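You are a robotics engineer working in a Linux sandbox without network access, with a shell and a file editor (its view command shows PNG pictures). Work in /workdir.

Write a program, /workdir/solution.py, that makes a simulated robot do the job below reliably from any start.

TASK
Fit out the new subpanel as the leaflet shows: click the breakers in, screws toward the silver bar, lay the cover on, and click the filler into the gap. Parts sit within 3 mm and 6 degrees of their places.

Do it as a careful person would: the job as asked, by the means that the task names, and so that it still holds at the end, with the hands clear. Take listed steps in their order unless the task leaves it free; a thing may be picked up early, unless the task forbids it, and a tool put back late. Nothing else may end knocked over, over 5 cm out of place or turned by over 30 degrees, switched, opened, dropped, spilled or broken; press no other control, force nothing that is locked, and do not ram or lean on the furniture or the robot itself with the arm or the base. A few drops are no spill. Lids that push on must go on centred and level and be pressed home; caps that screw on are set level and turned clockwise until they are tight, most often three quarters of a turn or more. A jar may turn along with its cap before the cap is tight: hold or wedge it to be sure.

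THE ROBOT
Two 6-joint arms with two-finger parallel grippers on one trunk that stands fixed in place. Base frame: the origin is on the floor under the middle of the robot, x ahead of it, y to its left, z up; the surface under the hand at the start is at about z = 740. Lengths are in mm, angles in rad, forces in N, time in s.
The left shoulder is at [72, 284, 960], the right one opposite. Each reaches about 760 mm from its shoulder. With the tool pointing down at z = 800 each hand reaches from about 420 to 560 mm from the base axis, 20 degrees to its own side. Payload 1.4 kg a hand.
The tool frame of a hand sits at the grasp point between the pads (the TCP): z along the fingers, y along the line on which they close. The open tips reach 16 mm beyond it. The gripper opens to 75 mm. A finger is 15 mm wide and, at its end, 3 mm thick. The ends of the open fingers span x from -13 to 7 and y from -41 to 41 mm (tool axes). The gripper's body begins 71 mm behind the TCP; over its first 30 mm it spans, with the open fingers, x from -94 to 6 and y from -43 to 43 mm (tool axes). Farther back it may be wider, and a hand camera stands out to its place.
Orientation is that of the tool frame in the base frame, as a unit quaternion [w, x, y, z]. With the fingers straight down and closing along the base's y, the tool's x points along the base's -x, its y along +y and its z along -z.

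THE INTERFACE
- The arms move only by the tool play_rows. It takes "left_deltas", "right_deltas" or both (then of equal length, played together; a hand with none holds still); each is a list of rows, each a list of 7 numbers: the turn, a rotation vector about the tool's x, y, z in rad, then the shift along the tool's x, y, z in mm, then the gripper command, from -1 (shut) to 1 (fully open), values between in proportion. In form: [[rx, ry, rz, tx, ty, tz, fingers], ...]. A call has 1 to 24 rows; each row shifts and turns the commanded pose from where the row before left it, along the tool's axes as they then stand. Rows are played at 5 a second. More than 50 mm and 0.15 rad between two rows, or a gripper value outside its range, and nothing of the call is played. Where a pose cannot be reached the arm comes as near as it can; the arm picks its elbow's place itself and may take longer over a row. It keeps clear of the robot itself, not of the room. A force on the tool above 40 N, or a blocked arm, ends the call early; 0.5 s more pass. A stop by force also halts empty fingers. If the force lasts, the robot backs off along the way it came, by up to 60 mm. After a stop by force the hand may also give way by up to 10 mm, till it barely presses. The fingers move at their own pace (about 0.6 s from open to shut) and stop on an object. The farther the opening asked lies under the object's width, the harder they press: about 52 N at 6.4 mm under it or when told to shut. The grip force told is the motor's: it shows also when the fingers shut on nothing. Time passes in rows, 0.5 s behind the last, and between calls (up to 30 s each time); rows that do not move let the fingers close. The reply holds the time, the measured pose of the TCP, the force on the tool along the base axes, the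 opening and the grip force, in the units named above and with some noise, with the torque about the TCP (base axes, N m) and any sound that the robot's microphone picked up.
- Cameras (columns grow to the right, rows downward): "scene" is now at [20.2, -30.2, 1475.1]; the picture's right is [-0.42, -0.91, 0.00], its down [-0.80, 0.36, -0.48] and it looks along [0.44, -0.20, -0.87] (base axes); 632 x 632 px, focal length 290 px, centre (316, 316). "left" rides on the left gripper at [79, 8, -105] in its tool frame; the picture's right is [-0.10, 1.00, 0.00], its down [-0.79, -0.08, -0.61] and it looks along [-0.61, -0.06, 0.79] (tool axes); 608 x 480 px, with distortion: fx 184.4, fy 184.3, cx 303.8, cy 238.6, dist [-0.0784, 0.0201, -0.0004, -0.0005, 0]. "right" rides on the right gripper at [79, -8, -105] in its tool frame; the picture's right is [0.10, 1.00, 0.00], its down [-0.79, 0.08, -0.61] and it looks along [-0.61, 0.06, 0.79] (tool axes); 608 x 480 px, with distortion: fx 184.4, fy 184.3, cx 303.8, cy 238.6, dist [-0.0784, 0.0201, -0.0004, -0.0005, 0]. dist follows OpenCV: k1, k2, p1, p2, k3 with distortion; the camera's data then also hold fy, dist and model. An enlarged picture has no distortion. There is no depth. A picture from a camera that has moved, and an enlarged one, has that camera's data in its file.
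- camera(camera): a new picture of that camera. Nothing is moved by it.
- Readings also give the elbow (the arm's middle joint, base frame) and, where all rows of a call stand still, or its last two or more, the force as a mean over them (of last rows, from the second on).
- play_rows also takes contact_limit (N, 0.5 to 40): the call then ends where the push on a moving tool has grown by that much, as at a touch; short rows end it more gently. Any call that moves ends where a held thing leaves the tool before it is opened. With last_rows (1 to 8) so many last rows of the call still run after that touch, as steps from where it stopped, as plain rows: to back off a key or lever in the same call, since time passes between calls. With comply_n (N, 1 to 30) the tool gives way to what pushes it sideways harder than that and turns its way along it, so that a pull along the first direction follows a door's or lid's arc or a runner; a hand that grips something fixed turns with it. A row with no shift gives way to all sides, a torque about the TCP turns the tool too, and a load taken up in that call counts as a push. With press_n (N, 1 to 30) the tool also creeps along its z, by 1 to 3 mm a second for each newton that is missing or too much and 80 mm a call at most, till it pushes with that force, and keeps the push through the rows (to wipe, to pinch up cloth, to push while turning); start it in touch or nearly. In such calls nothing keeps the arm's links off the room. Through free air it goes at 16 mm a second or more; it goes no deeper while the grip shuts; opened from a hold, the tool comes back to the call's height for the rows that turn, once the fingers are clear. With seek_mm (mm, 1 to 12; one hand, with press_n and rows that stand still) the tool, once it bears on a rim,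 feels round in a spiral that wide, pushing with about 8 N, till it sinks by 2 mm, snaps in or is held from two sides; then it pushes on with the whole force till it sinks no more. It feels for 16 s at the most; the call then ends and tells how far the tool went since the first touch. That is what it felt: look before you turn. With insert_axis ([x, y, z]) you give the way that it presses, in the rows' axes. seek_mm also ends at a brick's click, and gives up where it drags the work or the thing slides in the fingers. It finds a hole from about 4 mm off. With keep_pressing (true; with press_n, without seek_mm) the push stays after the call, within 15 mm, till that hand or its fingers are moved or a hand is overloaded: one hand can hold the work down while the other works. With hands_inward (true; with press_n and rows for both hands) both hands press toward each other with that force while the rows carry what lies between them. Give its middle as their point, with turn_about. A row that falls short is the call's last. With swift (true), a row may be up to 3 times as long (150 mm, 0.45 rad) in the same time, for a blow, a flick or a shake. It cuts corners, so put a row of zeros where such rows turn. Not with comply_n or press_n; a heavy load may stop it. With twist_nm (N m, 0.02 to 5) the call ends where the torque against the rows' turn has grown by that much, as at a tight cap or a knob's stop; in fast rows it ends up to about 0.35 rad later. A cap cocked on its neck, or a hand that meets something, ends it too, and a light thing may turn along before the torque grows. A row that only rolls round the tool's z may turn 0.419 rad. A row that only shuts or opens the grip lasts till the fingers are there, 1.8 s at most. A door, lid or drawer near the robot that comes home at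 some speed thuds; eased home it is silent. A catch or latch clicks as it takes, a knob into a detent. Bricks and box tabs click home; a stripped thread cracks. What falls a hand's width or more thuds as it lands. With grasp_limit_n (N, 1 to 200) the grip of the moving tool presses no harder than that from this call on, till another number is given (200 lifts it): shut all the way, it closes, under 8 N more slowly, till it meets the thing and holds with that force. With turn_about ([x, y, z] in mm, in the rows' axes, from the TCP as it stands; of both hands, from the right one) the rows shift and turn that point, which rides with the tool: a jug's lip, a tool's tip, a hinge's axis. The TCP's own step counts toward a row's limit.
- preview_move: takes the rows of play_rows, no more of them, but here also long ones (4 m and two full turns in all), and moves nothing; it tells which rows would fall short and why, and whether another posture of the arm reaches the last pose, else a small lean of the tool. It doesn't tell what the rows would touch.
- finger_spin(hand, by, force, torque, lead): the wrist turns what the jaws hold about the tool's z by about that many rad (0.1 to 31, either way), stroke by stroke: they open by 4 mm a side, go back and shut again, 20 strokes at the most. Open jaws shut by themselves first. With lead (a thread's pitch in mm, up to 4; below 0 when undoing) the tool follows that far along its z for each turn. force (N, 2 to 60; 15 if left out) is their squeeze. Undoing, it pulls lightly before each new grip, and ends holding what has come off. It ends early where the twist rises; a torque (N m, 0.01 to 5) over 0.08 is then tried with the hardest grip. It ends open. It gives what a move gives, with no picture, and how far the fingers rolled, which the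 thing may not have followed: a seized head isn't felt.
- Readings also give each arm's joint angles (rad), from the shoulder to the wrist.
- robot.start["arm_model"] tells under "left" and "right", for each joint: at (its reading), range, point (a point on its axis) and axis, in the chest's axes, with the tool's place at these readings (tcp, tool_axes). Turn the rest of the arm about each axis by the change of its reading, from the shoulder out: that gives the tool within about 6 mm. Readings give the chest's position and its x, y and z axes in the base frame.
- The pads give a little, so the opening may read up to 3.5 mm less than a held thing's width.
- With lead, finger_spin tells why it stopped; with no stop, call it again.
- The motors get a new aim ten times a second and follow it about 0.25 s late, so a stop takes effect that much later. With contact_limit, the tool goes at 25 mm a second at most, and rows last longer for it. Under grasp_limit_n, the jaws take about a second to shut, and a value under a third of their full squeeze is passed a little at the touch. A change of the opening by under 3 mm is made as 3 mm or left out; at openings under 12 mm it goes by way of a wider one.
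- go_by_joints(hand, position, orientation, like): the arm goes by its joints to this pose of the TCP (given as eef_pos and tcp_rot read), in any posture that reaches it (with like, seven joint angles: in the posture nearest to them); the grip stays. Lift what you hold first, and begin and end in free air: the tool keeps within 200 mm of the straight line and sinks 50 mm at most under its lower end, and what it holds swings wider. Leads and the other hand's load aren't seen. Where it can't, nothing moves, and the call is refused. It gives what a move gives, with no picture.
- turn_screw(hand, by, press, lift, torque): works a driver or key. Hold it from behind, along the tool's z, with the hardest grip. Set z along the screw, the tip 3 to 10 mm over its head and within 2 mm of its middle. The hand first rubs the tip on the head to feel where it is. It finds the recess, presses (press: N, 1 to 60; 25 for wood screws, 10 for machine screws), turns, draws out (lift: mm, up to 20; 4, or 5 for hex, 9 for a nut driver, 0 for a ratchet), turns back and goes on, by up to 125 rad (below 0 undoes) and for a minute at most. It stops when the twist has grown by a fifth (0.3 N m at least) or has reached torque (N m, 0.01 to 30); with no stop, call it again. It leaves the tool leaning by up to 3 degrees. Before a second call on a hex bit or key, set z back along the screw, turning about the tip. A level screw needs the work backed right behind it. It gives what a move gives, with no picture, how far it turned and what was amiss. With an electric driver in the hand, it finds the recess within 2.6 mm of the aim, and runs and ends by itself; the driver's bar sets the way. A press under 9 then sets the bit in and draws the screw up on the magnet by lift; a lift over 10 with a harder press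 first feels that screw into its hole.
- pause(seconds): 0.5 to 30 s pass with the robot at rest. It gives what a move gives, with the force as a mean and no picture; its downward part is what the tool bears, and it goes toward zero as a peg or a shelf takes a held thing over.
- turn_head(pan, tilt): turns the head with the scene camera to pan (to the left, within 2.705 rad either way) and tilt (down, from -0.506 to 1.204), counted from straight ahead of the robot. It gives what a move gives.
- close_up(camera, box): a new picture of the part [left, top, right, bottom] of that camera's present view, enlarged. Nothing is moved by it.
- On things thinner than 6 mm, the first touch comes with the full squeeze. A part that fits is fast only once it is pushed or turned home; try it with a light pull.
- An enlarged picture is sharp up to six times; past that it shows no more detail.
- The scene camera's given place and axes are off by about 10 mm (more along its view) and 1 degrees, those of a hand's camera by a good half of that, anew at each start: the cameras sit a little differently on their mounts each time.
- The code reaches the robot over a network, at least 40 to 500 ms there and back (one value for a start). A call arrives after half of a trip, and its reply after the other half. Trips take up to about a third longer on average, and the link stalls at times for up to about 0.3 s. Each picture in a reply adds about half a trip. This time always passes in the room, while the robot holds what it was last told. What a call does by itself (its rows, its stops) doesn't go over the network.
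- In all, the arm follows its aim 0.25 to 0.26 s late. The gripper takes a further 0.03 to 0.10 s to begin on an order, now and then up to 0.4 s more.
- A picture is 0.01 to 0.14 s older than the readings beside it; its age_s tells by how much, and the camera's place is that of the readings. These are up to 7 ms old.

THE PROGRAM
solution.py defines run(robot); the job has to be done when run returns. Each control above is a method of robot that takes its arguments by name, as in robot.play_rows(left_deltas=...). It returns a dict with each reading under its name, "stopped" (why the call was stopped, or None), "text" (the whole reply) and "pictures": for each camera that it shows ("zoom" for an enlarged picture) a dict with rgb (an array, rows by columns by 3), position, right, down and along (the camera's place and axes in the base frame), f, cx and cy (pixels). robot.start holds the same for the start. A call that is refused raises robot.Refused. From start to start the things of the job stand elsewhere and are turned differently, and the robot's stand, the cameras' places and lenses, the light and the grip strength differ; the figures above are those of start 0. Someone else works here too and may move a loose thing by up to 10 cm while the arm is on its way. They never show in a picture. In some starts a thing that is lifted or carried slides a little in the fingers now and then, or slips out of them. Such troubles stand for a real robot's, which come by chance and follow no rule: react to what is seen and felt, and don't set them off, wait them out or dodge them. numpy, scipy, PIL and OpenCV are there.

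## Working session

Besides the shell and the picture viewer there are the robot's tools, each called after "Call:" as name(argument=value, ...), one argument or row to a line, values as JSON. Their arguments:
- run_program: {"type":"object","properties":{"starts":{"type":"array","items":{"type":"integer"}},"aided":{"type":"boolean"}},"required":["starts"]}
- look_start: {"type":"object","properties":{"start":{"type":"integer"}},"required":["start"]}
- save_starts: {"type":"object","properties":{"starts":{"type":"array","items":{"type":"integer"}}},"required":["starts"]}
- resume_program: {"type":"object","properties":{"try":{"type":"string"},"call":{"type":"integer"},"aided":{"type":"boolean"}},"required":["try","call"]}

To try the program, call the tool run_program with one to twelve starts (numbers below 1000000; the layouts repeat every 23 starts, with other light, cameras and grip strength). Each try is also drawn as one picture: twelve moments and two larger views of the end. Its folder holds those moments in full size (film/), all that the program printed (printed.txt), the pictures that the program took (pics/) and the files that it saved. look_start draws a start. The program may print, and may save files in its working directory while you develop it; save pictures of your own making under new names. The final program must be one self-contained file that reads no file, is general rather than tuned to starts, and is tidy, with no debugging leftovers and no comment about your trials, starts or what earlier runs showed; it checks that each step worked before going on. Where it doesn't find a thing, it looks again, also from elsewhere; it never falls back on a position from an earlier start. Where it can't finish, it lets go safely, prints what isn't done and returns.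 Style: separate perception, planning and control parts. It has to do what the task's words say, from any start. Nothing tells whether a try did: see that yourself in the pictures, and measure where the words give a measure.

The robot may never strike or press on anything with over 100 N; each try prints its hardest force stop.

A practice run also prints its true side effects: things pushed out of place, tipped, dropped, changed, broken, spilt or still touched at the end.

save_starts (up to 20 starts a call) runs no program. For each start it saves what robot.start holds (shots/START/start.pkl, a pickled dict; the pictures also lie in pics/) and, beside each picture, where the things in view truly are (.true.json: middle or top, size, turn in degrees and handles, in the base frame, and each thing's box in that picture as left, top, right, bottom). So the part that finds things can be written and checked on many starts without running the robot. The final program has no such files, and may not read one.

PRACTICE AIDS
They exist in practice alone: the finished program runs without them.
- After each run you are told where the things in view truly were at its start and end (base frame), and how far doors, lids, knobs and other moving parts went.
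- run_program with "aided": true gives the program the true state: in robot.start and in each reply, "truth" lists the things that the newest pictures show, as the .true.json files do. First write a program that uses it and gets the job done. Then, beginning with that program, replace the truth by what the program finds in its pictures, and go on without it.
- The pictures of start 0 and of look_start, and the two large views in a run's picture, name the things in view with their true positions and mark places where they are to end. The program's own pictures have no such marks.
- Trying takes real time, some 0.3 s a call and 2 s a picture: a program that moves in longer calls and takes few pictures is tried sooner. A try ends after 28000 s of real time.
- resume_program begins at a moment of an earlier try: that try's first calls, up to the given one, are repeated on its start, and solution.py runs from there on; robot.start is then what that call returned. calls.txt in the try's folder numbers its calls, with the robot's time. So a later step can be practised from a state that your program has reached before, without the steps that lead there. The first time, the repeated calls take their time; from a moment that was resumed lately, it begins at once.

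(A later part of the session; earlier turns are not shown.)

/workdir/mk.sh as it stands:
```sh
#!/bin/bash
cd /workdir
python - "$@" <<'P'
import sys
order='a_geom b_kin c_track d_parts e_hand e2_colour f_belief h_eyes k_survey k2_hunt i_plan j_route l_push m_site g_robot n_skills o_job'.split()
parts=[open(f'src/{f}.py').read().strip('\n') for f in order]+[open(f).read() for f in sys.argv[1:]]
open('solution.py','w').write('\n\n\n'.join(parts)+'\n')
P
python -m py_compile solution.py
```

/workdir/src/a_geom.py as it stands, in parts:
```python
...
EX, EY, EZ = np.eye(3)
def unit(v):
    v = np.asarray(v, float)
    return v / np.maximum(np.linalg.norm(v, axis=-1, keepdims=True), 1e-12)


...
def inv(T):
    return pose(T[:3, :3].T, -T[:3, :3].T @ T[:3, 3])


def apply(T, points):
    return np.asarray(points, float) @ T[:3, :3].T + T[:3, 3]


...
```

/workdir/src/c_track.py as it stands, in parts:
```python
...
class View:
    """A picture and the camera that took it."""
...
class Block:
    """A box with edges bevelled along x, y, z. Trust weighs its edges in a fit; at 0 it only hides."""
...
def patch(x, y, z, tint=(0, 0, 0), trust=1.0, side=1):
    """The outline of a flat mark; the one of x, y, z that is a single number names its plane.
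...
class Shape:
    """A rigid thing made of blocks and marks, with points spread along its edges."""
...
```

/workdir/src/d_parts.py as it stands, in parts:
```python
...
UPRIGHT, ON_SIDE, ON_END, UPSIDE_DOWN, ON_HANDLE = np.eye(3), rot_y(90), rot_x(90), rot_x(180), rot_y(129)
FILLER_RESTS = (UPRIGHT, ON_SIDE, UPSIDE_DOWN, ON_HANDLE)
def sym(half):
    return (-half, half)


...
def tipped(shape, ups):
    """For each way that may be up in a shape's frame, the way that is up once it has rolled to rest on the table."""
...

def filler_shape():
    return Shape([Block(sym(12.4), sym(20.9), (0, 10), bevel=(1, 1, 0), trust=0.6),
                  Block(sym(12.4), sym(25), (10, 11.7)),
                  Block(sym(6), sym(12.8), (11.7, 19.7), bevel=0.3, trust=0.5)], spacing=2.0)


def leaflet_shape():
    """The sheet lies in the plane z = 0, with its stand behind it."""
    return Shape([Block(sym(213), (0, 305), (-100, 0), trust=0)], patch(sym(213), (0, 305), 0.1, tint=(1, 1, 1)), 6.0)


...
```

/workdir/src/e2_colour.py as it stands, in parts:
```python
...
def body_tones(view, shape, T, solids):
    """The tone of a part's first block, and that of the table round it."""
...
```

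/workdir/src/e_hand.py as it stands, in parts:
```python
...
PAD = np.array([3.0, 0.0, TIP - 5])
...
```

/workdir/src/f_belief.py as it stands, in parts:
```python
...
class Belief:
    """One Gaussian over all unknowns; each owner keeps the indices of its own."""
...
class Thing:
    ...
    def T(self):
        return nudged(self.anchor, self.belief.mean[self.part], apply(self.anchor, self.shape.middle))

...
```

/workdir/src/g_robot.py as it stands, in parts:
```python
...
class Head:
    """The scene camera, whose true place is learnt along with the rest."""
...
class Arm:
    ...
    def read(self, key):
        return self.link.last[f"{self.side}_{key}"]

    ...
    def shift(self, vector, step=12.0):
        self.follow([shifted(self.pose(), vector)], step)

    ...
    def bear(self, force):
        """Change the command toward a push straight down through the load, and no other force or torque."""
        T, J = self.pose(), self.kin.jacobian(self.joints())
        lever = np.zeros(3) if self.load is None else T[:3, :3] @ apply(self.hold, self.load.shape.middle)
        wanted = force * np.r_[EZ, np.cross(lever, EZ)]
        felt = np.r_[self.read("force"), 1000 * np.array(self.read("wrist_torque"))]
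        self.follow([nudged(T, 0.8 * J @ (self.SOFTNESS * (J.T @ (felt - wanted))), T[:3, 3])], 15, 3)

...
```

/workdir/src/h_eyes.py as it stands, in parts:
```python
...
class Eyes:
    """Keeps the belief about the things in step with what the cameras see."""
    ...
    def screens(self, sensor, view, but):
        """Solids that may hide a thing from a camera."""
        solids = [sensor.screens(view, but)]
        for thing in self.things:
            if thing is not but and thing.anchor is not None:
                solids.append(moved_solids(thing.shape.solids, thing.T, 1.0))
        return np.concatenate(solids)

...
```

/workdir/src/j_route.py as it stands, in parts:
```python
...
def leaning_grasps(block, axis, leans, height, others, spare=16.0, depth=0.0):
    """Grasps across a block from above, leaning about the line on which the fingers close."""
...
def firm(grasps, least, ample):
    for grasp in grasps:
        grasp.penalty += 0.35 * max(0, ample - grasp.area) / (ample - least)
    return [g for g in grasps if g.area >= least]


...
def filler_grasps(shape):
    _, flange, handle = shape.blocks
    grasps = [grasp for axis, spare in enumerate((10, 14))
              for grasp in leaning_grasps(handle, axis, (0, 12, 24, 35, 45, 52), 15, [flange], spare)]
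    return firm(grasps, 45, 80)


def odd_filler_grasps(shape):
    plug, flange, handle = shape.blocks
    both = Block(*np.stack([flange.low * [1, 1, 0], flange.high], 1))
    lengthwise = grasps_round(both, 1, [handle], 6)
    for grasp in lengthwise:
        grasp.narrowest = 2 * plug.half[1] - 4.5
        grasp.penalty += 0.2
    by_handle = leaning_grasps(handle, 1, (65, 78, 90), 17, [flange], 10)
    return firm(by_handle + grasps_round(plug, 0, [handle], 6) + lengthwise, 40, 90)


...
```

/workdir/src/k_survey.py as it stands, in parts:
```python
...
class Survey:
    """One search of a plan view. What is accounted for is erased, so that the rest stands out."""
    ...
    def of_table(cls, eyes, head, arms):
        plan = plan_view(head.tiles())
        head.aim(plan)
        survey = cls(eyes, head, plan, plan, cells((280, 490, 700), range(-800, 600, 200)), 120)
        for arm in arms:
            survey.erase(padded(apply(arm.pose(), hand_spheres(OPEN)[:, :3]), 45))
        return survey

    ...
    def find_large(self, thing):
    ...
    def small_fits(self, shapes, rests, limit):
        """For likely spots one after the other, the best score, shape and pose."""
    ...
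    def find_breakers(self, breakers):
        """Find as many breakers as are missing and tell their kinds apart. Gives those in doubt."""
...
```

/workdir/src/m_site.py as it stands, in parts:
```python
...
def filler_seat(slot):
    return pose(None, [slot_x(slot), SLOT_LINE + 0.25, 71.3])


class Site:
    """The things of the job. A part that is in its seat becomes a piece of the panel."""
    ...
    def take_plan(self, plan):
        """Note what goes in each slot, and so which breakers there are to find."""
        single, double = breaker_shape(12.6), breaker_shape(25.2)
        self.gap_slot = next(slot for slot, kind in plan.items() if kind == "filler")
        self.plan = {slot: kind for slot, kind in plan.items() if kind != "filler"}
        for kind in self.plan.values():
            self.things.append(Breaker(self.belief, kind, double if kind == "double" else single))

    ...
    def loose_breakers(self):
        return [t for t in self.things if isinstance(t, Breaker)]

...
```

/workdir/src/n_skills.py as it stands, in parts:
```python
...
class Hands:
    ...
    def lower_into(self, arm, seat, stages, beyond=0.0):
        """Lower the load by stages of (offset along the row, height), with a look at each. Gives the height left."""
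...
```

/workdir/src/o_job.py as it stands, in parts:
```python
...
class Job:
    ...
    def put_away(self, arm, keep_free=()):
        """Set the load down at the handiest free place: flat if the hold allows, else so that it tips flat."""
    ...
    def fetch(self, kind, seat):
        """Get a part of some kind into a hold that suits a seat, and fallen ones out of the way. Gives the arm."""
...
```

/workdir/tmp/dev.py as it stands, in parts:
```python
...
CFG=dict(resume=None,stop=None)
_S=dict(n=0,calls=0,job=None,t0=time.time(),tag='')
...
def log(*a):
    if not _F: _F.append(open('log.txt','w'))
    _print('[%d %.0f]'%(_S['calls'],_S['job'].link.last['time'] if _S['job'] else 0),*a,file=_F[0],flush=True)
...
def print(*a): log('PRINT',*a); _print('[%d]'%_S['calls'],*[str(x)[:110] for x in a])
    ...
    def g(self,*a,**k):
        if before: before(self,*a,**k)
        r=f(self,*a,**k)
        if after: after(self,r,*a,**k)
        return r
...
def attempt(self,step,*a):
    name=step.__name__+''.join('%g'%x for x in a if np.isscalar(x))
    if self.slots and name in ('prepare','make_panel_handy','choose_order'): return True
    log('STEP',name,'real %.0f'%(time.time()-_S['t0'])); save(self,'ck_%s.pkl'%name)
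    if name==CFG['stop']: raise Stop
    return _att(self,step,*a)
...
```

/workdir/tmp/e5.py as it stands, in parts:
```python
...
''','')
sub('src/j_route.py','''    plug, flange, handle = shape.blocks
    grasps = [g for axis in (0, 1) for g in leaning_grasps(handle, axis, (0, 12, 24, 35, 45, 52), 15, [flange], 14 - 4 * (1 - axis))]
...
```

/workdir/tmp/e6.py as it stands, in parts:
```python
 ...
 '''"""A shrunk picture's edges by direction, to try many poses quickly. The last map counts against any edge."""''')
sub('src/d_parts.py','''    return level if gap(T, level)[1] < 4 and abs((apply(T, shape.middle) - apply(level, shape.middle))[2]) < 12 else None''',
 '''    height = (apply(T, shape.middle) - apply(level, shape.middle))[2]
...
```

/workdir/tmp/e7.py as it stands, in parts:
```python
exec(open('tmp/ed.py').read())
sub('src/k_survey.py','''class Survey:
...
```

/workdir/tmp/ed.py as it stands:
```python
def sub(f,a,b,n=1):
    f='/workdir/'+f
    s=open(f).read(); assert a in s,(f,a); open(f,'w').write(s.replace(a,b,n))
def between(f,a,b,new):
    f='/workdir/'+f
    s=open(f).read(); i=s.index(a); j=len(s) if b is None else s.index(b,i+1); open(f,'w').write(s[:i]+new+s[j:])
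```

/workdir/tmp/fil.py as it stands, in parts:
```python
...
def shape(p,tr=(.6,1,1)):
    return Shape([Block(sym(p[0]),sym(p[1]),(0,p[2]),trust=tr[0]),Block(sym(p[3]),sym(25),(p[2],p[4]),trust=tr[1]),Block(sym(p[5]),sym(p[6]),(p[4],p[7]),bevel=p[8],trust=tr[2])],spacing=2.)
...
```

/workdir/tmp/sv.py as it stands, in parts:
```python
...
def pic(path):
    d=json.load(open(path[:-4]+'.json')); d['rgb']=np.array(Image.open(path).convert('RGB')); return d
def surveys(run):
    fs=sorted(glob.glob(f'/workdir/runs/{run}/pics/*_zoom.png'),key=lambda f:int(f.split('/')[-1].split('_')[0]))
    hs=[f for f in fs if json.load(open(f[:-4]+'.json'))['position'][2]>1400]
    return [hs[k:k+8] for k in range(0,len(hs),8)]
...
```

```bash
cd /workdir && cat > tmp/e1.py <<'E'
exec(open('tmp/ed.py').read())
between('src/d_parts.py','def filler_shape():','def leaflet_shape():','''def filler_shape():
    """A plug, a flange with a chamfered crown, and a handle."""
    return Shape([Block(sym(12.3), sym(21.8), (0, 10), bevel=(1.7, 1.7, 0), trust=0.6),
                  Block(sym(12.4), sym(25.3), (10, 11.4)), Block(sym(11.65), sym(24.55), (11.4, 12.3), trust=0),
                  Block(sym(6), sym(13), (12.3, 19.8), bevel=0.4, trust=0.5)],
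                 patch(sym(11.65), sym(24.55), 12.35, trust=0.6), 2.0)


''')
E
cp src/d_parts.py tmp/d_parts_old.py; cp src/j_route.py tmp/j_route_old.py
cat > tmp/g1.py <<'E'
exec(open('tmp/lib.py').read())
def desc(g):
    d=g.T[:3,2]; return '%d:N%+.0f/%d z%.1f'%(g.width,np.degrees(np.arctan2(-d[0]-d[1],-d[2])),g.area,apply(g.T,PAD)[2])
G=filler_grasps(filler_shape()); print(len(G),[desc(g) for g in G])
G=odd_filler_grasps(filler_shape()); print(len(G),np.unique([round(g.width) for g in G],return_counts=True))
print(tipped(filler_shape(),np.array([unit([.5,0,-.6]),unit([1,0,-.2]),unit([1,0,.1])])), ON_HANDLE[2])
E
python tmp/g1.py; python tmp/e1.py
cat > tmp/e1.py <<'E'
exec(open('tmp/ed.py').read())
sub('src/j_route.py','    _, flange, handle = shape.blocks','    _, flange, _, handle = shape.blocks')
sub('src/j_route.py','    plug, flange, handle = shape.blocks','    plug, flange, _, handle = shape.blocks')
E
python tmp/e1.py; python tmp/g1.py; sed -n 140,215p src/k_survey.py; ls -t tmp/*.py | head -70 | tr '\n' ' '
```

```text
39 ['12:N-52/56 z22.7', '12:N-45/81 z20.3', '12:N-35/76 z20.0', '12:N-24/71 z19.6', '12:N-12/70 z18.8', '12:N+0/78 z17.9', '12:N+12/60 z18.6', '12:N+24/50 z19.0', '12:N+35/45 z19.3', '12:N+45/49 z19.3', '12:N+52/47 z19.3', '12:N-52/47 z19.3', '12:N-35/46 z19.3', '12:N-24/51 z19.0', '12:N-12/60 z18.6', '12:N+0/76 z17.9', '12:N+12/68 z18.8', '12:N+24/71 z19.6', '12:N+35/77 z20.0', '12:N+45/86 z20.3', '12:N+52/58 z22.7', '25:N-45/48 z19.3', '25:N-35/45 z19.3', '25:N-24/48 z19.0', '25:N-12/54 z18.6', '25:N+0/66 z17.9', '25:N+12/56 z18.8', '25:N+24/52 z19.6', '25:N+35/48 z20.0', '25:N+45/51 z20.3', '25:N-45/51 z20.3', '25:N-35/48 z20.0', '25:N-24/52 z19.6', '25:N-12/56 z18.8', '25:N+0/66 z17.9', '25:N+12/54 z18.6', '25:N+24/48 z19.0', '25:N+35/45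 z19.3', '25:N+45/48 z19.3']
182 (array([25, 26, 50]), array([88,  6, 88]))
[[ 0.78  0.01 -0.63]
 [ 1.    0.01  0.  ]
 [ 1.   -0.01  0.  ]] [-0.78  0.   -0.63]
32 ['12:N-52/55 z22.5', '12:N-45/80 z20.0', '12:N-35/74 z19.7', '12:N-24/70 z19.3', '12:N-12/70 z18.5', '12:N+0/76 z17.6', '12:N+12/59 z18.3', '12:N+24/50 z18.7', '12:N+52/46 z19.0', '12:N-52/46 z19.0', '12:N-24/50 z18.7', '12:N-12/59 z18.3', '12:N+0/76 z17.6', '12:N+12/70 z18.5', '12:N+24/70 z19.3', '12:N+35/74 z19.7', '12:N+45/80 z20.0', '12:N+52/55 z22.5', '26:N-24/48 z18.7', '26:N-12/53 z18.3', '26:N+0/66 z17.6', '26:N+12/55 z18.5', '26:N+24/51 z19.3', '26:N+35/47 z19.7', '26:N+45/45 z20.0', '26:N-45/45 z20.0', '26:N-35/47 z19.7', '26:N-24/51 z19.3', '26:N-12/55 z18.5', '26:N+0/66 z17.6', '26:N+12/53 z18.3', '26:N+24/48 z18.7']
182 (array([25, 26, 51]), array([88,  6, 88]))
[[ 0.79  0.01 -0.62]
 [ 1.   -0.    0.01]
 [ 1.   -0.01  0.01]] [-0.78  0.   -0.63]
    def small_fits(self, shapes, rests, limit):
        """For likely spots one after the other, the best score, shape and pose."""
        lists = [self.sweep(self.fine, shapes[0], resting(shapes[0], R), range(0, 360, 15), self.small_cells, self.span)
                 for R in rests[:2]]
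        spots = [apply(T, shapes[0].middle) for rank in itertools.zip_longest(*lists) for T in rank if T is not None]
        spots = [spot for spot in spots if spot[0] > self.NEAREST]
        for k in distinct(spots, 25)[:limit]:
            guesses = []
            for shape, R in itertools.product(shapes, rests):
                poses = [spun(resting(shape, R, spots[k]), shape.middle, h) for h in range(0, 360, 12)]
                guesses += [(score, shape, T) for score, T in self.fine.best_shifts(shape, poses, 36, None, EZ)[:1]]
            best = sorted(guesses, key=lambda g: -g[0])[:3]
            fits = [(*self.polish(shape, [spun(T @ end, shape.middle, a) for a in (0, -5, 5)], 9), shape)
                    for score, shape, T in best if score > 0.2 for end in (np.eye(4), HALF_TURN)]
            fits = [(score, T, shape) for score, T, shape in fits if self.eyes.is_free(apply(T, shape.middle))]
            if fits:
                yield max(fits, key=lambda f: f[0])

    def find_breakers(self, breakers):
        """Find as many breakers as are missing and tell their kinds apart. Gives those in doubt."""
        shapes, found = sorted({b.shape for b in breakers}, key=lambda s: s.blocks[0].half[0]), []
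        solids, doubtful = self.screens(), []
        for score, T, shape in self.small_fits(shapes, (ON_SIDE, UPRIGHT, ON_END), 70):
            twin, twin_score = best_twin(self.view, shape, T, solids)
            if twin_score > score + 0.02:
                score, T = max((score, T), self.polish(shape, [T @ twin], 6), key=lambda f: f[0])
            if score > self.POOR:
                found = sorted(found + [(score, T, shape)], key=lambda f: -f[0])
                found = [found[k] for k in distinct([apply(T, s.middle) for _, T, s in found], 35)][:len(breakers)]
            if score > self.GOOD:
                middle = apply(T, shape.middle)
                self.erase(middle + 0.9 * (apply(T, shape.corners) - middle))
            if sum(f[0] > self.GOOD for f in found) == len(breakers):
                break
        costs = [colour_misfits(self.view, shape, T, solids)[b.kind] + 9 * (shape is not b.shape)
                 for _, T, shape in found for b in breakers]
        for i, k in zip(*linear_sum_assignment(np.reshape(costs, (len(found), len(breakers))))):
            score, T, shape = found[i]
            self.adopt(breakers[k], resting(breakers[k].shape, T[:3, :3], apply(T, shape.middle)))
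            if score < self.GOOD:
                doubtful.append(breakers[k])
        return doubtful

    def find_filler(self, filler):
        solids, best = self.screens(), (self.POOR, None)
        for score, T, shape in self.small_fits([filler.shape], FILLER_RESTS, 60):
            body, ground = body_tones(self.view, shape, T, solids)
            if np.mean(body - ground) < -0.3 and score > best[0]:
                best = (score, T)
            if best[0] > self.GOOD + 0.05:
                break
        if best[1] is None:
            return []
        self.adopt(filler, best[1])
        return [filler] if best[0] < self.GOOD or best[1][2, 2] < 0.9 else []

    def find_small(self, things):
        """Find some breakers and the filler. Gives those that were found but are in doubt."""
        breakers = [t for t in things if isinstance(t, Breaker)]
        doubtful = self.find_breakers(breakers) if breakers else []
        for thing in things:
            if thing.kind == "filler":
                doubtful += self.find_filler(thing)
        return [t for t in doubtful if t.anchor is not None]
tmp/e1.py tmp/g1.py tmp/j_route_old.py tmp/d_parts_old.py tmp/fo.py tmp/fv2.py tmp/fv.py tmp/fev.py tmp/fds.py tmp/st.py tmp/cfg_adopt.py tmp/nofree.py tmp/final_v2.py tmp/ramp.py tmp/cfg_drag.py tmp/far2.py tmp/far1.py tmp/cfg_leaf.py tmp/lf8.py tmp/lf7.py tmp/lf6.py tmp/lf5.py tmp/lf4.py tmp/cfg.py tmp/lf3.py tmp/lf2.py tmp/e7.py tmp/lf1.py tmp/lf.py tmp/final_v1.py tmp/e6.py tmp/e5.py tmp/cfg_cover.py tmp/e4.py tmp/c29.py tmp/e3.py tmp/dev.py tmp/e2.py tmp/leaf4.py tmp/leaf3.py tmp/leaf2.py tmp/leaf1.py tmp/t1.py tmp/ck.py tmp/cfg_filler.py tmp/t9.py tmp/off.py tmp/t8.py tmp/pc.py tmp/cfg_drop.py tmp/t7.py tmp/lib.py tmp/t6.py tmp/hc.py tmp/mkcases.py tmp/df2.py tmp/t5.py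 tmp/df.py tmp/hl.py tmp/t4.py tmp/t3.py tmp/t2.py tmp/sv.py tmp/offc.py tmp/ls_lay.py tmp/ed.py tmp/fil.py tmp/ex1.py tmp/exp1.py tmp/s3.py 
```

```bash
cd /workdir && sed -i 's/return firm(grasps, 45, 80)/return firm(grasps, 43, 79)/' src/j_route.py && python tmp/g1.py | head -1; cat tmp/sv.py; cat tmp/off.py; ls runs/067_start39/pics | head -24 | tr '\n' ' '; ls -d runs/*/pics | wc -l; df -h /workdir | tail -1
```

```text
38 ['12:N-52/55 z22.5', '12:N-45/80 z20.0', '12:N-35/74 z19.7', '12:N-24/70 z19.3', '12:N-12/70 z18.5', '12:N+0/76 z17.6', '12:N+12/59 z18.3', '12:N+24/50 z18.7', '12:N+35/44 z19.0', '12:N+52/46 z19.0', '12:N-52/46 z19.0', '12:N-35/44 z19.0', '12:N-24/50 z18.7', '12:N-12/59 z18.3', '12:N+0/76 z17.6', '12:N+12/70 z18.5', '12:N+24/70 z19.3', '12:N+35/74 z19.7', '12:N+45/80 z20.0', '12:N+52/55 z22.5', '26:N-52/43 z19.0', '26:N-35/43 z19.0', '26:N-24/48 z18.7', '26:N-12/53 z18.3', '26:N+0/66 z17.6', '26:N+12/55 z18.5', '26:N+24/51 z19.3', '26:N+35/47 z19.7', '26:N+45/45 z20.0', '26:N-45/45 z20.0', '26:N-35/47 z19.7', '26:N-24/51 z19.3', '26:N-12/55 z18.5', '26:N+0/66 z17.6', '26:N+12/53 z18.3', '26:N+24/48 z18.7', '26:N+35/43 z19.0', '26:N+52/43 z19.0']
exec(open('/workdir/tmp/lib.py').read())
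def pic(path):
    d=json.load(open(path[:-4]+'.json')); d['rgb']=np.array(Image.open(path).convert('RGB')); return d
def surveys(run):
    fs=sorted(glob.glob(f'/workdir/runs/{run}/pics/*_zoom.png'),key=lambda f:int(f.split('/')[-1].split('_')[0]))
    hs=[f for f in fs if json.load(open(f[:-4]+'.json'))['position'][2]>1400]
    return [hs[k:k+8] for k in range(0,len(hs),8)]
if __name__=='__main__':
    plan=plan_view([View(pic(f)) for f in surveys(sys.argv[1])[int(sys.argv[2])]])
    Image.fromarray(cv2.resize(gam(plan.rgb,.75),None,fx=.7,fy=.7,interpolation=cv2.INTER_AREA)).save('/workdir/tmp/a.png')
exec(open('/workdir/tmp/lib.py').read()); exec(open('/workdir/tmp/maps.py').read().split('\n',1)[1].split("if __name__")[0])
def desc(h):
    arm,g=h; d=g.T[:3,2]; return arm.side[0]+('N%+.0f'%np.degrees(np.arctan2(-d[0]-d[1],-d[2])) if g.width<51 else 'H')
def world(n):
    class R: start=pickle.load(open(f'/workdir/shots/{n}/start.pkl','rb'))
    L=Link(R); B=Belief(); arms=[Arm(L,B,h) for h in('left','right')]; S=Site(B,arms); lay=pickle.load(open(f'/workdir/tmp/layout{n}.pkl','rb'))
    for t,(k,T) in zip(S.things,lay): t.put(T,1,1)
    S.mark_spots(); return S
def shove(S,part,wish):
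    t0=time.time(); p=S.push_for(part,wish)
    if p is None: print('   NO PUSH',part.kind); return False
    m=part.middle; loc=apply(inv(part.T),apply(p[2][1],PAD)); part.put(p[3]); print('   drag' if p[1] else '   push',part.kind,p[0].side,'at',loc.round(),'elev %.0f'%np.degrees(np.arcsin(-p[2][0][2,2])),m[:2].round(),'->',part.middle[:2].round(),'%.0f'%heading(part.T[:3,0]),'%.1fs'%(time.time()-t0)); return True
def bring(S,parts,goal,tag):
    t0=time.time(); Ro=S.router(parts[0])
    for k in range(14):
        rs=[(*Ro.route(Ro.costs_at(p.T,S.obstacles(p)),goal,S.obstacles(p)),p) for p in parts]
        c,st,p=min(rs,key=lambda r:r[0])
        if np.isfinite(c): print(' ',tag,p.kind,'goal %.1f total %.1f'%(goal.min(),c),*[desc(Ro.holds[k])+('' if P is None else str(apply(P,p.shape.middle)[:2].round().astype(int))) for k,P in st],'%.0fs'%(time.time()-t0)); return p,st
        p=min(parts,key=lambda p:S.toward_hands(p)(p.T[None])[0])
        if not shove(S,p,S.toward_hands(p)): break
    print('  FAIL',tag,goal.min()); return p,None
if __name__=='__main__':
  for n in map(int,sys.argv[1:]):
    S=world(n); t0=time.time(); G=S.handy_panel_pose(); print('LAYOUT',n,S.panel.T[:2,3].round(),G[:2,3].round(),'%.0fs'%(time.time()-t0))
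    if gap(G,S.panel.T)[0]>1:
        while True:
            lane,way=S.in_the_way(G)
            if not way: break
            p=way[0]; Ro=S.router(p); c,st=Ro.route(Ro.costs_at(p.T,S.obstacles(p)),np.zeros(len(Ro.holds)),S.obstacles(p,more=lane),1)
            if not st: print('  cannot clear',p.kind); S.things.remove(p); continue
            p.put(st[0][1]); print('  clear',p.kind,desc(Ro.holds[st[0][0]]),p.middle.round())
        while gap(G,S.panel.T)[0]>15 and shove(S,S.panel,S.toward_pose(G)): pass
    for slot in S.slot_order():
        ps=S.loose(LEAFLET[slot]); goal=S.router(ps[0]).costs_at(S.panel.T@breaker_seat(slot),S.obstacles(),80)
        p,st=bring(S,ps,goal,slot); S.attach(p,breaker_seat(slot))
    for p,seat in ((S.cover,COVER_SEAT),(S.filler,FILLER_SEAT)):
        goal=S.router(p).costs_at(S.panel.T@seat,S.obstacles(p),60); bring(S,[p],goal,''); S.attach(p,seat)
000_left.json 000_left.png 000_right.json 000_right.png 000_scene.json 000_scene.png 006_zoom.json 006_zoom.png 007_zoom.json 007_zoom.png 008_zoom.json 008_zoom.png 009_zoom.json 009_zoom.png 011_zoom.json 011_zoom.png 012_zoom.json 012_zoom.png 013_zoom.json 013_zoom.png 014_zoom.json 014_zoom.png 015_scene.json 015_scene.png 170
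/dev/vda        252G   20G   62G  25% /
```

```bash
cd /workdir && sed -i 's/return firm(grasps, 43, 79)/return firm(grasps, 41, 79)/' src/j_route.py && python tmp/g1.py | head -1
cat > tmp/svf.py <<'E'
import sys; A=sys.argv[1:]; __name__='x'
exec(open('/workdir/tmp/sv.py').read())
new=filler_shape()
old=Shape([Block(sym(12.4), sym(20.9), (0, 10), bevel=(1, 1, 0), trust=0.6),Block(sym(12.4), sym(25), (10, 11.7)),Block(sym(6), sym(12.8), (11.7, 19.7), bevel=0.3, trust=0.5)], spacing=2.0)
class L:
    def __init__(s,tiles,over): s.t,s.o=iter(tiles),over
    def call(s,*a,**k): pass
    def picture(s,c,box=None): return View(pic(s.o if box is None else next(s.t)))
for run in A:
    tiles=surveys(run)[0]; B=Belief(); H=Head(L(tiles,None),B); S=Site(B,[]); S.take_plan({1.5:'double',3:'twenty',4:'fifteen',5:'ground fault',6:'twenty',7:'filler',8:'fifteen',9:'fifteen',10:'twenty'})
    E=Eyes(B,S.things); sv=Survey.of_table(E,H,[])
    for t in (S.panel,S.cover): sv.find_large(t)
    sv.find_breakers(S.loose_breakers()); out=[]
    for sh in (old,new):
        r=[]
        for score,T,shape in sv.small_fits([sh],FILLER_RESTS,25):
            b,g=body_tones(sv.view,shape,T,sv.screens())
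            if np.mean(b-g)<-.3: r.append((round(score,2),apply(T,sh.middle)[:2].round().astype(int).tolist(),round(T[2,2],1)))
        out.append(sorted(r,reverse=True)[:2])
    print(run,*out,flush=True)
E
(python tmp/svf.py 067_start39 067_start40 067_start42 067_start46 067_start47 067_start48 > tmp/o1.txt 2>&1 & python tmp/svf.py 067_start50 067_start51 067_start52 067_start53 067_start54 > tmp/o2.txt 2>&1; wait); cat tmp/o1.txt tmp/o2.txt | sed 's/np.float64//g'
```

```text
44 ['12:N-52/55 z22.5', '12:N-45/80 z20.0', '12:N-35/74 z19.7', '12:N-24/70 z19.3', '12:N-12/70 z18.5', '12:N+0/76 z17.6', '12:N+12/59 z18.3', '12:N+24/50 z18.7', '12:N+35/44 z19.0', '12:N+45/42 z19.0', '12:N+52/46 z19.0', '12:N-52/46 z19.0', '12:N-45/42 z19.0', '12:N-35/44 z19.0', '12:N-24/50 z18.7', '12:N-12/59 z18.3', '12:N+0/76 z17.6', '12:N+12/70 z18.5', '12:N+24/70 z19.3', '12:N+35/74 z19.7', '12:N+45/80 z20.0', '12:N+52/55 z22.5', '26:N-52/43 z19.0', '26:N-45/41 z19.0', '26:N-35/43 z19.0', '26:N-24/48 z18.7', '26:N-12/53 z18.3', '26:N+0/66 z17.6', '26:N+12/55 z18.5', '26:N+24/51 z19.3', '26:N+35/47 z19.7', '26:N+45/45 z20.0', '26:N+52/41 z20.9', '26:N-52/41 z20.9', '26:N-45/45 z20.0', '26:N-35/47 z19.7', '26:N-24/51 z19.3', '26:N-12/55 z18.5', '26:N+0/66 z17.6', '26:N+12/53 z18.3', '26:N+24/48 z18.7', '26:N+35/43 z19.0', '26:N+45/41 z19.0', '26:N+52/43 z19.0']
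067_start39 [((0.75), [520, -541], (1.0)), ((0.39), [467, 308], (-0.6))] [((0.76), [520, -541], (1.0)), ((0.46), [467, 306], (-0.6))]
067_start40 [((0.8), [485, -379], (1.0))] [((0.84), [485, -380], (1.0)), ((0.28), [439, -670], (-1.0))]
067_start42 [((0.76), [513, -402], (-1.0)), ((0.45), [554, 343], (-0.6))] [((0.76), [513, -402], (-1.0)), ((0.47), [510, 401], (-0.6))]
067_start46 [((0.73), [487, -798], (1.0)), ((0.54), [225, -798], (-1.0))] [((0.75), [487, -798], (1.0)), ((0.55), [293, -913], (-0.6))]
067_start47 [((0.8), [553, -358], (1.0)), ((0.53), [803, 82], (1.0))] [((0.79), [553, -358], (1.0)), ((0.53), [803, 82], (1.0))]
067_start48 [((0.82), [416, -600], (1.0)), ((0.52), [220, -791], (-1.0))] [((0.83), [415, -597], (-1.0)), ((0.55), [220, -791], (-1.0))]
067_start50 [((0.77), [632, -484], (1.0))] [((0.78), [632, -484], (1.0))]
067_start51 [((0.74), [735, -624], (1.0)), ((0.47), [823, -283], (-1.0))] [((0.76), [734, -624], (1.0)), ((0.5), [487, 232], (0.0))]
067_start52 [((0.72), [645, -443], (1.0)), ((0.27), [208, -451], (0.0))] [((0.74), [645, -443], (1.0)), ((0.28), [446, -655], (-0.6))]
067_start53 [((0.79), [543, -303], (1.0)), ((0.2), [282, -935], (0.0))] [((0.79), [544, -303], (1.0)), ((0.17), [282, -934], (0.0))]
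067_start54 [((0.8), [564, -732], (1.0)), ((0.7), [313, -916], (-0.6))] [((0.88), [564, -731], (1.0)), ((0.7), [314, -916], (-0.6))]
```

```bash
cd /workdir && cat > tmp/e1.py <<'E'
exec(open('tmp/ed.py').read())
between('src/j_route.py','def filler_grasps(shape):','def odd_filler_grasps','''def filler_grasps(shape):
    _, flange, _, handle = shape.blocks
    across = leaning_grasps(handle, 0, (0, 12, 24, 35, 45, 52), 15, [flange], 10)
    return firm(across + leaning_grasps(handle, 1, (0, 12, 24, 35, 45), 15, [flange], 14), 41, 79)


''')
E
python tmp/e1.py; cat > tmp/cfg_bias.py <<'E'
def survey_bias(job):
    site,hands=job.site,job.hands; seat=filler_seat(site.gap_slot); used=[]
    for k in range(7):
        def step():
            arm=job.fetch('filler',seat); _S['seat']=seat; log('  install',arm.side,'filler',desc(arm.grasp),arm.grasp.width)
            left=hands.lower_into(arm,seat,[(0,52),(0,24),(0,13),(0,0)]); arm.bear(1.5)
            log('  RESULT',desc(arm.grasp),'cam',(seat@inv(arm.hold)@arm.mount)[:2,2],left)
            arm.shift(45*EZ,8); arm.grasp.penalty+=3; job.put_away(arm)
        job.attempt(step)
CFG['then']=survey_bias
E
./mk.sh tmp/dev.py tmp/cfg_adopt.py tmp/cfg_bias.py
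```

```text
(no output)
```

Call:
resume_program(
  try="067_start52",
  call=1077,
  aided=true,
)

```text
start 52: the program ran to its end; ended at 4163 s after 1410 calls; force stops 0; side effects: none; picture: runs/071_start52/film.png
truly, at the start (base frame, mm): new subpanel middle [578.0, -34.0, 774.0], turned -88.0 degrees; subpanel cover middle [782.0, 345.0, 750.0], turned 74.0 degrees; double breaker middle [423.0, 402.0, 765.0], turned -14.0 degrees; twenty amp breaker middle [354.0, 190.0, 752.0], turned 37.0 degrees; fifteen amp breaker middle [331.0, -514.0, 752.0], turned 53.0 degrees; ground fault breaker middle [386.0, 9.0, 752.0], turned -140.0 degrees; twenty amp breaker middle [551.0, 308.0, 752.0], turned 69.0 degrees; fifteen amp breaker middle [640.0, -264.0, 752.0], turned -76.0 degrees; fifteen amp breaker middle [353.0, -98.0, 752.0], turned 36.0 degrees; twenty amp breaker middle [501.0, -249.0, 752.0], turned -74.0 degrees; filler plate middle [629.0, -439.0, 750.0], turned -76.0 degrees
truly, at the end (base frame, mm): new subpanel middle [462.0, -52.0, 774.0], turned -93.0 degrees; subpanel cover middle [463.0, -51.0, 810.0], turned -93.0 degrees; double breaker middle [483.0, 50.0, 794.0], turned -94.0 degrees; twenty amp breaker middle [476.0, -65.0, 794.0], turned -93.0 degrees; fifteen amp breaker middle [474.0, -116.0, 794.0], turned -94.0 degrees; ground fault breaker middle [478.0, -40.0, 794.0], turned -93.0 degrees; twenty amp breaker middle [471.0, -166.0, 794.0], turned -94.0 degrees; fifteen amp breaker middle [472.0, -141.0, 794.0], turned -94.0 degrees; fifteen amp breaker middle [479.0, -14.0, 794.0], turned -94.0 degrees; twenty amp breaker middle [481.0, 11.0, 794.0], turned -93.0 degrees; filler plate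 middle [446.0, -311.0, 750.0], turned 88.0 degrees; leaflet middle [847.0, -182.0, 873.0], turned -99.0 degrees
[584] Setback: cannot get a good hold of the filler
[762] Setback: cannot get a good hold of the filler
[965] Setback: cannot get a good hold of the filler
[1176] Setback: cannot get a good hold of the filler
```

Call:
resume_program(
  try="067_start40",
  call=1036,
  aided=true,
)

```text
start 40: the program ran to its end; ended at 2542 s after 533 calls; force stops 0; side effects: none; picture: runs/072_start40/film.png
truly, at the start (base frame, mm): new subpanel middle [610.0, -65.0, 774.0], turned -89.0 degrees; subpanel cover middle [806.0, 343.0, 750.0], turned 177.0 degrees; double breaker middle [457.0, 426.0, 765.0], turned 148.0 degrees; twenty amp breaker middle [429.0, 194.0, 778.0], turned -92.0 degrees; fifteen amp breaker middle [423.0, -267.0, 752.0], turned -95.0 degrees; ground fault breaker middle [542.0, 295.0, 752.0], turned -94.0 degrees; twenty amp breaker middle [289.0, 162.0, 752.0], turned -157.0 degrees; fifteen amp breaker middle [298.0, -353.0, 752.0], turned -33.0 degrees; fifteen amp breaker middle [665.0, -387.0, 752.0], turned -180.0 degrees; twenty amp breaker middle [406.0, -93.0, 752.0], turned -64.0 degrees; filler plate middle [479.0, -385.0, 750.0], turned 1.0 degrees
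truly, at the end (base frame, mm): new subpanel middle [544.0, -71.0, 774.0], turned -89.0 degrees; subpanel cover middle [545.0, -70.0, 810.0], turned -89.0 degrees; double breaker middle [556.0, 31.0, 794.0], turned -88.0 degrees; twenty amp breaker middle [557.0, -7.0, 794.0], turned -89.0 degrees; fifteen amp breaker middle [558.0, -33.0, 794.0], turned -89.0 degrees; ground fault breaker middle [558.0, -58.0, 794.0], turned -88.0 degrees; twenty amp breaker middle [559.0, -83.0, 794.0], turned -89.0 degrees; fifteen amp breaker middle [560.0, -134.0, 794.0], turned -89.0 degrees; fifteen amp breaker middle [561.0, -159.0, 794.0], turned -89.0 degrees; twenty amp breaker middle [562.0, -185.0, 794.0], turned -90.0 degrees; filler plate middle [387.0, -321.0, 750.0], turned 74.0 degrees
[326] Setback: cannot get a good hold of the filler
[337] Setback: cannot get a good hold of the filler
[348] Setback: cannot get a good hold of the filler
[359] Setback: cannot get a good hold of the filler
[368] Setback: cannot get a good hold of the filler
[379] Setback: cannot get a good hold of the filler
[390] Setback: cannot get a good hold of the filler
[399] Setback: cannot get a good hold of the filler
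[408] Setback: cannot get a good hold of the filler
[420] Setback: cannot get a good hold of the filler
[431] Setback: cannot get a good hold of the filler
[440] Setback: cannot get a good hold of the filler
[451] Setback: cannot get a good hold of the filler
[462] Setback: cannot get a good hold of the filler
[471] Setback: cannot get a good hold of the filler
[480] Setback: cannot get a good hold of the filler
[491] Setback: cannot get a good hold of the filler
[502] Setback: cannot get a good hold of the filler
[511] Setback: cannot get a good hold of the filler
[522] Setback: cannot get a good hold of the filler
[533] Setback: cannot get a good hold of the filler
```

```bash
cd /workdir; for r in 071_start52 072_start40; do grep -E "RESULT|  rel |lowered|pick|set_down|PRINT|push|drag" runs/$r/log.txt | cut -c1-170 | head -90; done
```

```text
[30 1397]   pick right filler N+35/44 [ 637.8 -444.4  749.9]
[45 1415]   set_down right [ 495.  -312.4  749.9] [0. 0. 1.]
[59 1432]   pick right filler N-180/110 [ 490.2 -310.7  749.9]
[62 1446]   pick right filler N-12/59 [ 489.3 -308.7  749.9]
[82 1472]     rel [-0.5 -1.6 27.2] [-0.7  0.1  0.1] TRUE [-0.9  0.7 24. ] tilt 0 cover [-1.1  0.9  0. ]
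[87 1477]     rel [-0.2  0.1 13.1] [-0.4 -0.3  0.1] TRUE [-1.   2.7 10. ] tilt 1 cover [-1.1  0.9  0. ]
[90 1481]     lowered [ 0.5  0.3 11.3] [ 0.   0.  -0.1] TRUE [-1.   2.7 10. ] tilt 1 cover [-1.1  0.9  0. ] F [-4.0, -0.8, 9.0]
[91 1481]   RESULT N-12/59 cam [-0.1  0.8] 11.265876352611599
[92 1483]   set_down right [ 360.  -312.4  752.5] [ 0.  -0.1  1. ]
[106 1528]   pick right filler N-24/50 [ 353.4 -310.6  749.9]
[129 1552]     rel [ 0.5 -2.1 23.5] [0.2 0.3 0.4] TRUE [ 0.1  1.8 21. ] tilt 1 cover [-1.1  0.9  0. ]
[135 1558]     rel [-0.6  0.8 12.5] [-0.4 -0.  -0.2] TRUE [-0.1  4.8 10. ] tilt 1 cover [-1.1  0.9  0. ]
[140 1563]     lowered [ 0.3  0.7 10.2] [ 0.3  0.1 -0.2] TRUE [-0.1  4.8 10. ] tilt 2 cover [-1.1  0.9  0. ] F [-1.8, 0.3, 10.6]
[141 1564]   RESULT N-24/50 cam [-0.1  0.9] 10.178249091646535
[142 1566]   set_down right [ 360.  -312.4  751.6] [ 0.  -0.1  1. ]
[167 1623]   pick right filler N+12/53 [ 364.1 -315.1  749.9]
[194 1657]     rel [-0.3  0.4 23.6] [-0.1 -0.7  0.2] TRUE [-0.8 -0.3 23. ] tilt 2 cover [-1.1  0.9  0. ]
[201 1663]     rel [-0.4 -0.1 12.8] [0.1 0.3 0. ] TRUE [ 0.2 -0.2 13. ] tilt 1 cover [-1.1  0.9  0. ]
[205 1667]     lowered [-0.2 -0.1  0.6] [-0.   0.2  0.1] TRUE [ 0.2 -0.2  1. ] tilt 1 cover [-0.1  1.   0. ] F [3.7, 2.2, 5.1]
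[206 1668]   RESULT N+12/53 cam [-0.8 -0.1] 0.6460181034080961
[207 1670]   set_down right [ 360.  -312.4  751.3] [0.1 0.  1. ]
[219 1709]   pick right filler N-35/44 [ 358.8 -311.3  749.9]
[222 1715]   pick right filler N-162/108 [ 360.4 -313.   749.9]
[225 1732]   pick right filler N-35/44 [ 359.1 -311.   749.9]
[228 1738]   pick right filler N-162/108 [ 360.4 -312.9  749.9]
[231 1754]   pick right filler N-35/44 [ 359.2 -310.9  749.9]
[234 1760]   pick right filler N-162/108 [ 360.7 -313.2  749.9]
[237 1777]   pick right filler N-35/44 [ 359.4 -311.   749.9]
[240 1783]   pick right filler N+162/108 [ 360.5 -313.2  749.9]
[243 1799]   pick right filler N-35/44 [ 359.4 -310.8  749.9]
[246 1805]   pick right filler N-162/108 [ 360.5 -313.5  749.9]
[249 1822]   pick right filler N+24/48 [ 359.6 -311.   749.9]
[271 1848]     rel [ 0.9  0.4 24.1] [ 0.3 -1.2 -0.3] TRUE [ 0.2 -0.2 24. ] tilt 1 cover [-0.1  1.   0. ]
[278 1854]     rel [ 0.5  0.4 11.9] [ 0.3 -0.7 -0. ] TRUE [ 0.2 -0.2 12. ] tilt 0 cover [-0.1  1.   0. ]
[285 1861]     lowered [0.9 0.4 0.7] [ 0.2 -0.  -0.1] TRUE [-0.8 -0.3  1. ] tilt 0 cover [-1.1  0.9  0. ] F [1.0, -0.1, 1.1]
[286 1862]   RESULT N+24/48 cam [-0.9 -0.1] 0.6975556388075574
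[287 1864]   set_down right [ 405.  -312.4  751.1] [0.1 0.  1. ]
[299 1904]   pick right filler N+35/43 [ 406.1 -311.7  749.9]
[319 1930]     rel [-1.9 -0.  22.5] [-0.3 -0.  -0.1] TRUE [-2.8 -0.4 23. ] tilt 1 cover [-1.1  0.9  0. ]
[324 1934]     rel [-0.3 -0.5 13.3] [ 0.2 -0.1 -0.2] TRUE [-1.8 -1.3 14. ] tilt 0 cover [-1.1  0.9  0. ]
[331 1941]     lowered [-0.3 -0.1  0.9] [ 0.1  0.1 -0.1] TRUE [-0.8 -0.3  1. ] tilt 0 cover [-1.1  0.9  0. ] F [-3.3, -0.7, 1.1]
[332 1942]   RESULT N+35/43 cam [-1.  -0.1] 0.8748330977480236
[333 1944]   set_down right [ 405.  -312.4  750.4] [0. 0. 1.]
[349 1986]   pick right filler N-35/44 [ 408.3 -317.2  749.9]
[352 1992]   pick right filler N-180/110 [ 409.  -318.5  749.9]
[355 2009]   pick right filler N+0/76 [ 407.7 -315.6  749.9]
[366 2023]   set_down right [ 360.  -312.4  749.9] [0. 0. 1.]
[379 2041]   pick right filler N-35/44 [ 360.2 -312.6  749.9]
[384 2052]   pick right filler N-162/108 [ 359.3 -314.7  749.9]
[387 2069]   pick right filler N+0/76 [ 358.1 -312.3  749.9]
[401 2086]   set_down right [ 360.  -312.4  749.9] [0. 0. 1.]
[413 2103]   pick right filler N-35/44 [ 360.9 -312.4  749.9]
[418 2114]   pick right filler N-162/108 [ 360.4 -314.3  749.9]
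[421 2132]   pick right filler N+0/76 [ 358.9 -311.9  749.9]
[436 2150]   set_down right [ 360.  -312.4  749.9] [0. 0. 1.]
[447 2166]   pick right filler N-35/44 [ 360.3 -313.1  749.9]
[452 2177]   pick right filler N+162/108 [ 359.4 -314.7  749.9]
[455 2195]   pick right filler N+0/76 [ 357.8 -312.1  749.9]
[469 2212]   set_down right [ 360.  -312.4  749.9] [0. 0. 1.]
[481 2229]   pick right filler N-35/44 [ 360.5 -312.   749.9]
[486 2240]   pick right filler N-162/108 [ 359.9 -314.   749.9]
[489 2256]   pick right filler N+0/76 [ 358.4 -311.5  749.9]
[501 2272]   set_down right [ 360.  -312.4  749.9] [0. 0. 1.]
[512 2288]   pick right filler N-35/44 [ 360.1 -312.5  749.9]
[516 2298]   pick right filler N+162/108 [ 359.3 -314.3  749.9]
[519 2315]   pick right filler N+0/76 [ 357.9 -311.6  749.9]
[534 2333]   set_down right [ 360.  -312.4  749.9] [0. 0. 1.]
[545 2350]   pick right filler N-35/44 [ 358.8 -312.1  749.9]
[550 2360]   pick right filler N+162/108 [ 357.9 -312.8  749.9]
[553 2378]   pick right filler N-35/44 [ 356.4 -311.3  749.9]
[556 2384]   pick right filler N-162/108 [ 357.7 -313.8  749.9]
[559 2401]   pick right filler N+0/76 [ 356.5 -311.3  749.9]
[573 2418]   set_down right [ 360.  -312.4  749.9] [0. 0. 1.]
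[584 2435] PRINT Setback: cannot get a good hold of the filler
[595 2441]   pick right filler N-35/44 [ 357.8 -312.9  749.9]
[598 2453]   pick right filler N+162/108 [ 359.  -313.1  749.9]
[601 2471]   pick right filler N-35/44 [ 357.5 -311.   749.9]
[604 2477]   pick right filler N+162/108 [ 359.  -313.9  749.9]
[607 2495]   pick right filler N+0/76 [ 357.3 -311.5  749.9]
[620 2511]   set_down right [ 360.  -312.4  749.9] [0. 0. 1.]
[631 2528]   pick right filler N-35/44 [ 360.7 -311.5  749.9]
[636 2538]   pick right filler N+162/108 [ 359.9 -314.2  749.9]
[639 2555]   pick right filler N+0/76 [ 358.2 -311.7  749.9]
[652 2572]   set_down right [ 360.  -312.4  749.9] [0. 0. 1.]
[663 2588]   pick right filler N-35/44 [ 360.1 -312.1  749.9]
[668 2599]   pick right filler N-162/108 [ 359.3 -314.4  749.9]
[671 2616]   pick right filler N+0/76 [ 358.1 -312.1  749.9]
[683 2632]   set_down right [ 360.  -312.4  749.9] [0. 0. 1.]
[694 2648]   pick right filler N-35/44 [ 358.3 -311.6  749.9]
[699 2659]   pick right filler N+162/108 [ 357.6 -314.   749.9]
[28 1462]   pick right filler N-24/50 [ 480.3 -388.   749.9]
[31 1470]   pick right filler N-180/110 [ 478.7 -387.5  749.9]
[34 1480]   pick right filler N-24/50 [ 476.8 -387.   749.9]
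[59 1512]     rel [-1.1  1.6 26.3] [-0.1  0.4  0.3] TRUE [-2.7  5.1 25. ] tilt 1 cover [-1.  0.  0.]
[64 1517]     rel [ 1.5 -0.1 13.8] [-0.4 -0.4  0. ] TRUE [ 0.2  3.1 12. ] tilt 1 cover [-1.  0.  0.]
[70 1524]     lowered [ 0.3 -0.1  9.7] [-0.2 -0.2  0.2] TRUE [-1.8  3.1 10. ] tilt 1 cover [-1.  0.  0.] F [-6.9, -3.4, 8.9]
[71 1525]   RESULT N-24/50 cam [-0.1  0.9] 9.6610461254146
[72 1527]   set_down right [ 360.  -263.5  751.6] [ 0.  -0.1  1. ]
[85 1571]   pick right filler N+24/51 [ 365.4 -267.6  749.9]
[108 1603]     rel [ 0.1  0.9 25.3] [-0.4 -0.7 -0.7] TRUE [-0.8  0.1 23. ] tilt 1 cover [-1.  0.  0.]
[113 1608]     rel [-0.7 -0.2 12.9] [-0.2  0.5  0.8] TRUE [-2.8 -0.9 11. ] tilt 1 cover [-1.  0.  0.]
[123 1617]     lowered [-0.4 -0.   1.5] [-0.1  0.4 -0.2] TRUE [-0.8  1.1  1. ] tilt 1 cover [-1.  0.  0.] F [1.3, -2.3, 8.1]
[124 1618]   RESULT N+24/51 cam [0.2 0.1] 1.4021691225549375
[125 1620]   set_down right [ 360.  -263.5  755.7] [0.4 0.1 0.9]
[149 1672]   pick right filler N-35/44 [ 363.1 -270.6  749.9]
[170 1704]     rel [-0.7  0.1 24.6] [ 0.2 -0.1 -0.2] TRUE [-0.8  3.1 24. ] tilt 0 cover [-1.  1.  0.]
[174 1708]     rel [-0.8 -2.4 14.4] [-1.   0.   0.1] TRUE [-1.8  3.1 13. ] tilt 0 cover [-1.  1.  0.]
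[181 1715]     lowered [-0.2  2.5  8.8] [0.9 0.2 0. ] TRUE [-1.7  8.1 10. ] tilt 2 cover [-1.  1.  0.] F [-1.5, 0.5, 12.8]
[182 1716]   RESULT N-35/44 cam [-0.1  1. ] 8.733576893883196
[183 1717]   set_down right [ 360.  -263.5  750.3] [ 0. -0.  1.]
[210 1780]   pick right filler N+162/108 [ 367.  -264.3  749.9]
[213 1789]   pick right filler N+0/76 [ 366.6 -263.6  749.9]
[216 1794]   pick right filler N+162/108 [ 367.  -263.5  749.9]
[219 1803]   pick right filler N-45/42 [ 366.7 -263.3  749.9]
[244 1835]     rel [-1.7 -3.1 23.2] [-0.5  0.1  0.3] TRUE [-1.8  2.1 22. ] tilt 0 cover [-1.  1.  0.]
[251 1842]     rel [-1.2 -0.2 12.8] [-0.1  0.1  0.3] TRUE [-1.7  5.1 13. ] tilt 0 cover [-1.  1.  0.]
[260 1851]     lowered [-0.1  3.6  7.5] [ 0.8  0.1 -0.2] TRUE [-0.7  9.1 10. ] tilt 2 cover [-1.  1.  0.] F [-4.6, -0.8, 8.1]
[261 1852]   RESULT N-45/42 cam [-0.1  1. ] 7.424548729717003
[262 1853]   set_down right [ 360.  -263.5  750.4] [ 0. -0.  1.]
[289 1916]   pick right filler N+162/108 [ 368.7 -266.6  749.9]
[292 1925]   drag right filler [ 368.  -265.7  749.9] -> [ 390.2 -320.6  749.9] at [10.6 -5.3 28.3]
[326 1987]   pushed to [ 389.2 -322.5  749.9] 74
[326 1987] PRINT Setback: cannot get a good hold of the filler
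[337 2015] PRINT Setback: cannot get a good hold of the filler
[348 2044] PRINT Setback: cannot get a good hold of the filler
[359 2073] PRINT Setback: cannot get a good hold of the filler
[368 2098] PRINT Setback: cannot get a good hold of the filler
[379 2126] PRINT Setback: cannot get a good hold of the filler
[390 2156] PRINT Setback: cannot get a good hold of the filler
[399 2182] PRINT Setback: cannot get a good hold of the filler
[408 2207] PRINT Setback: cannot get a good hold of the filler
[420 2238] PRINT Setback: cannot get a good hold of the filler
[431 2267] PRINT Setback: cannot get a good hold of the filler
[440 2294] PRINT Setback: cannot get a good hold of the filler
[451 2325] PRINT Setback: cannot get a good hold of the filler
[462 2352] PRINT Setback: cannot get a good hold of the filler
[471 2377] PRINT Setback: cannot get a good hold of the filler
[480 2402] PRINT Setback: cannot get a good hold of the filler
[491 2430] PRINT Setback: cannot get a good hold of the filler
[502 2459] PRINT Setback: cannot get a good hold of the filler
[511 2485] PRINT Setback: cannot get a good hold of the filler
[522 2513] PRINT Setback: cannot get a good hold of the filler
[533 2541] PRINT Setback: cannot get a good hold of the filler
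```

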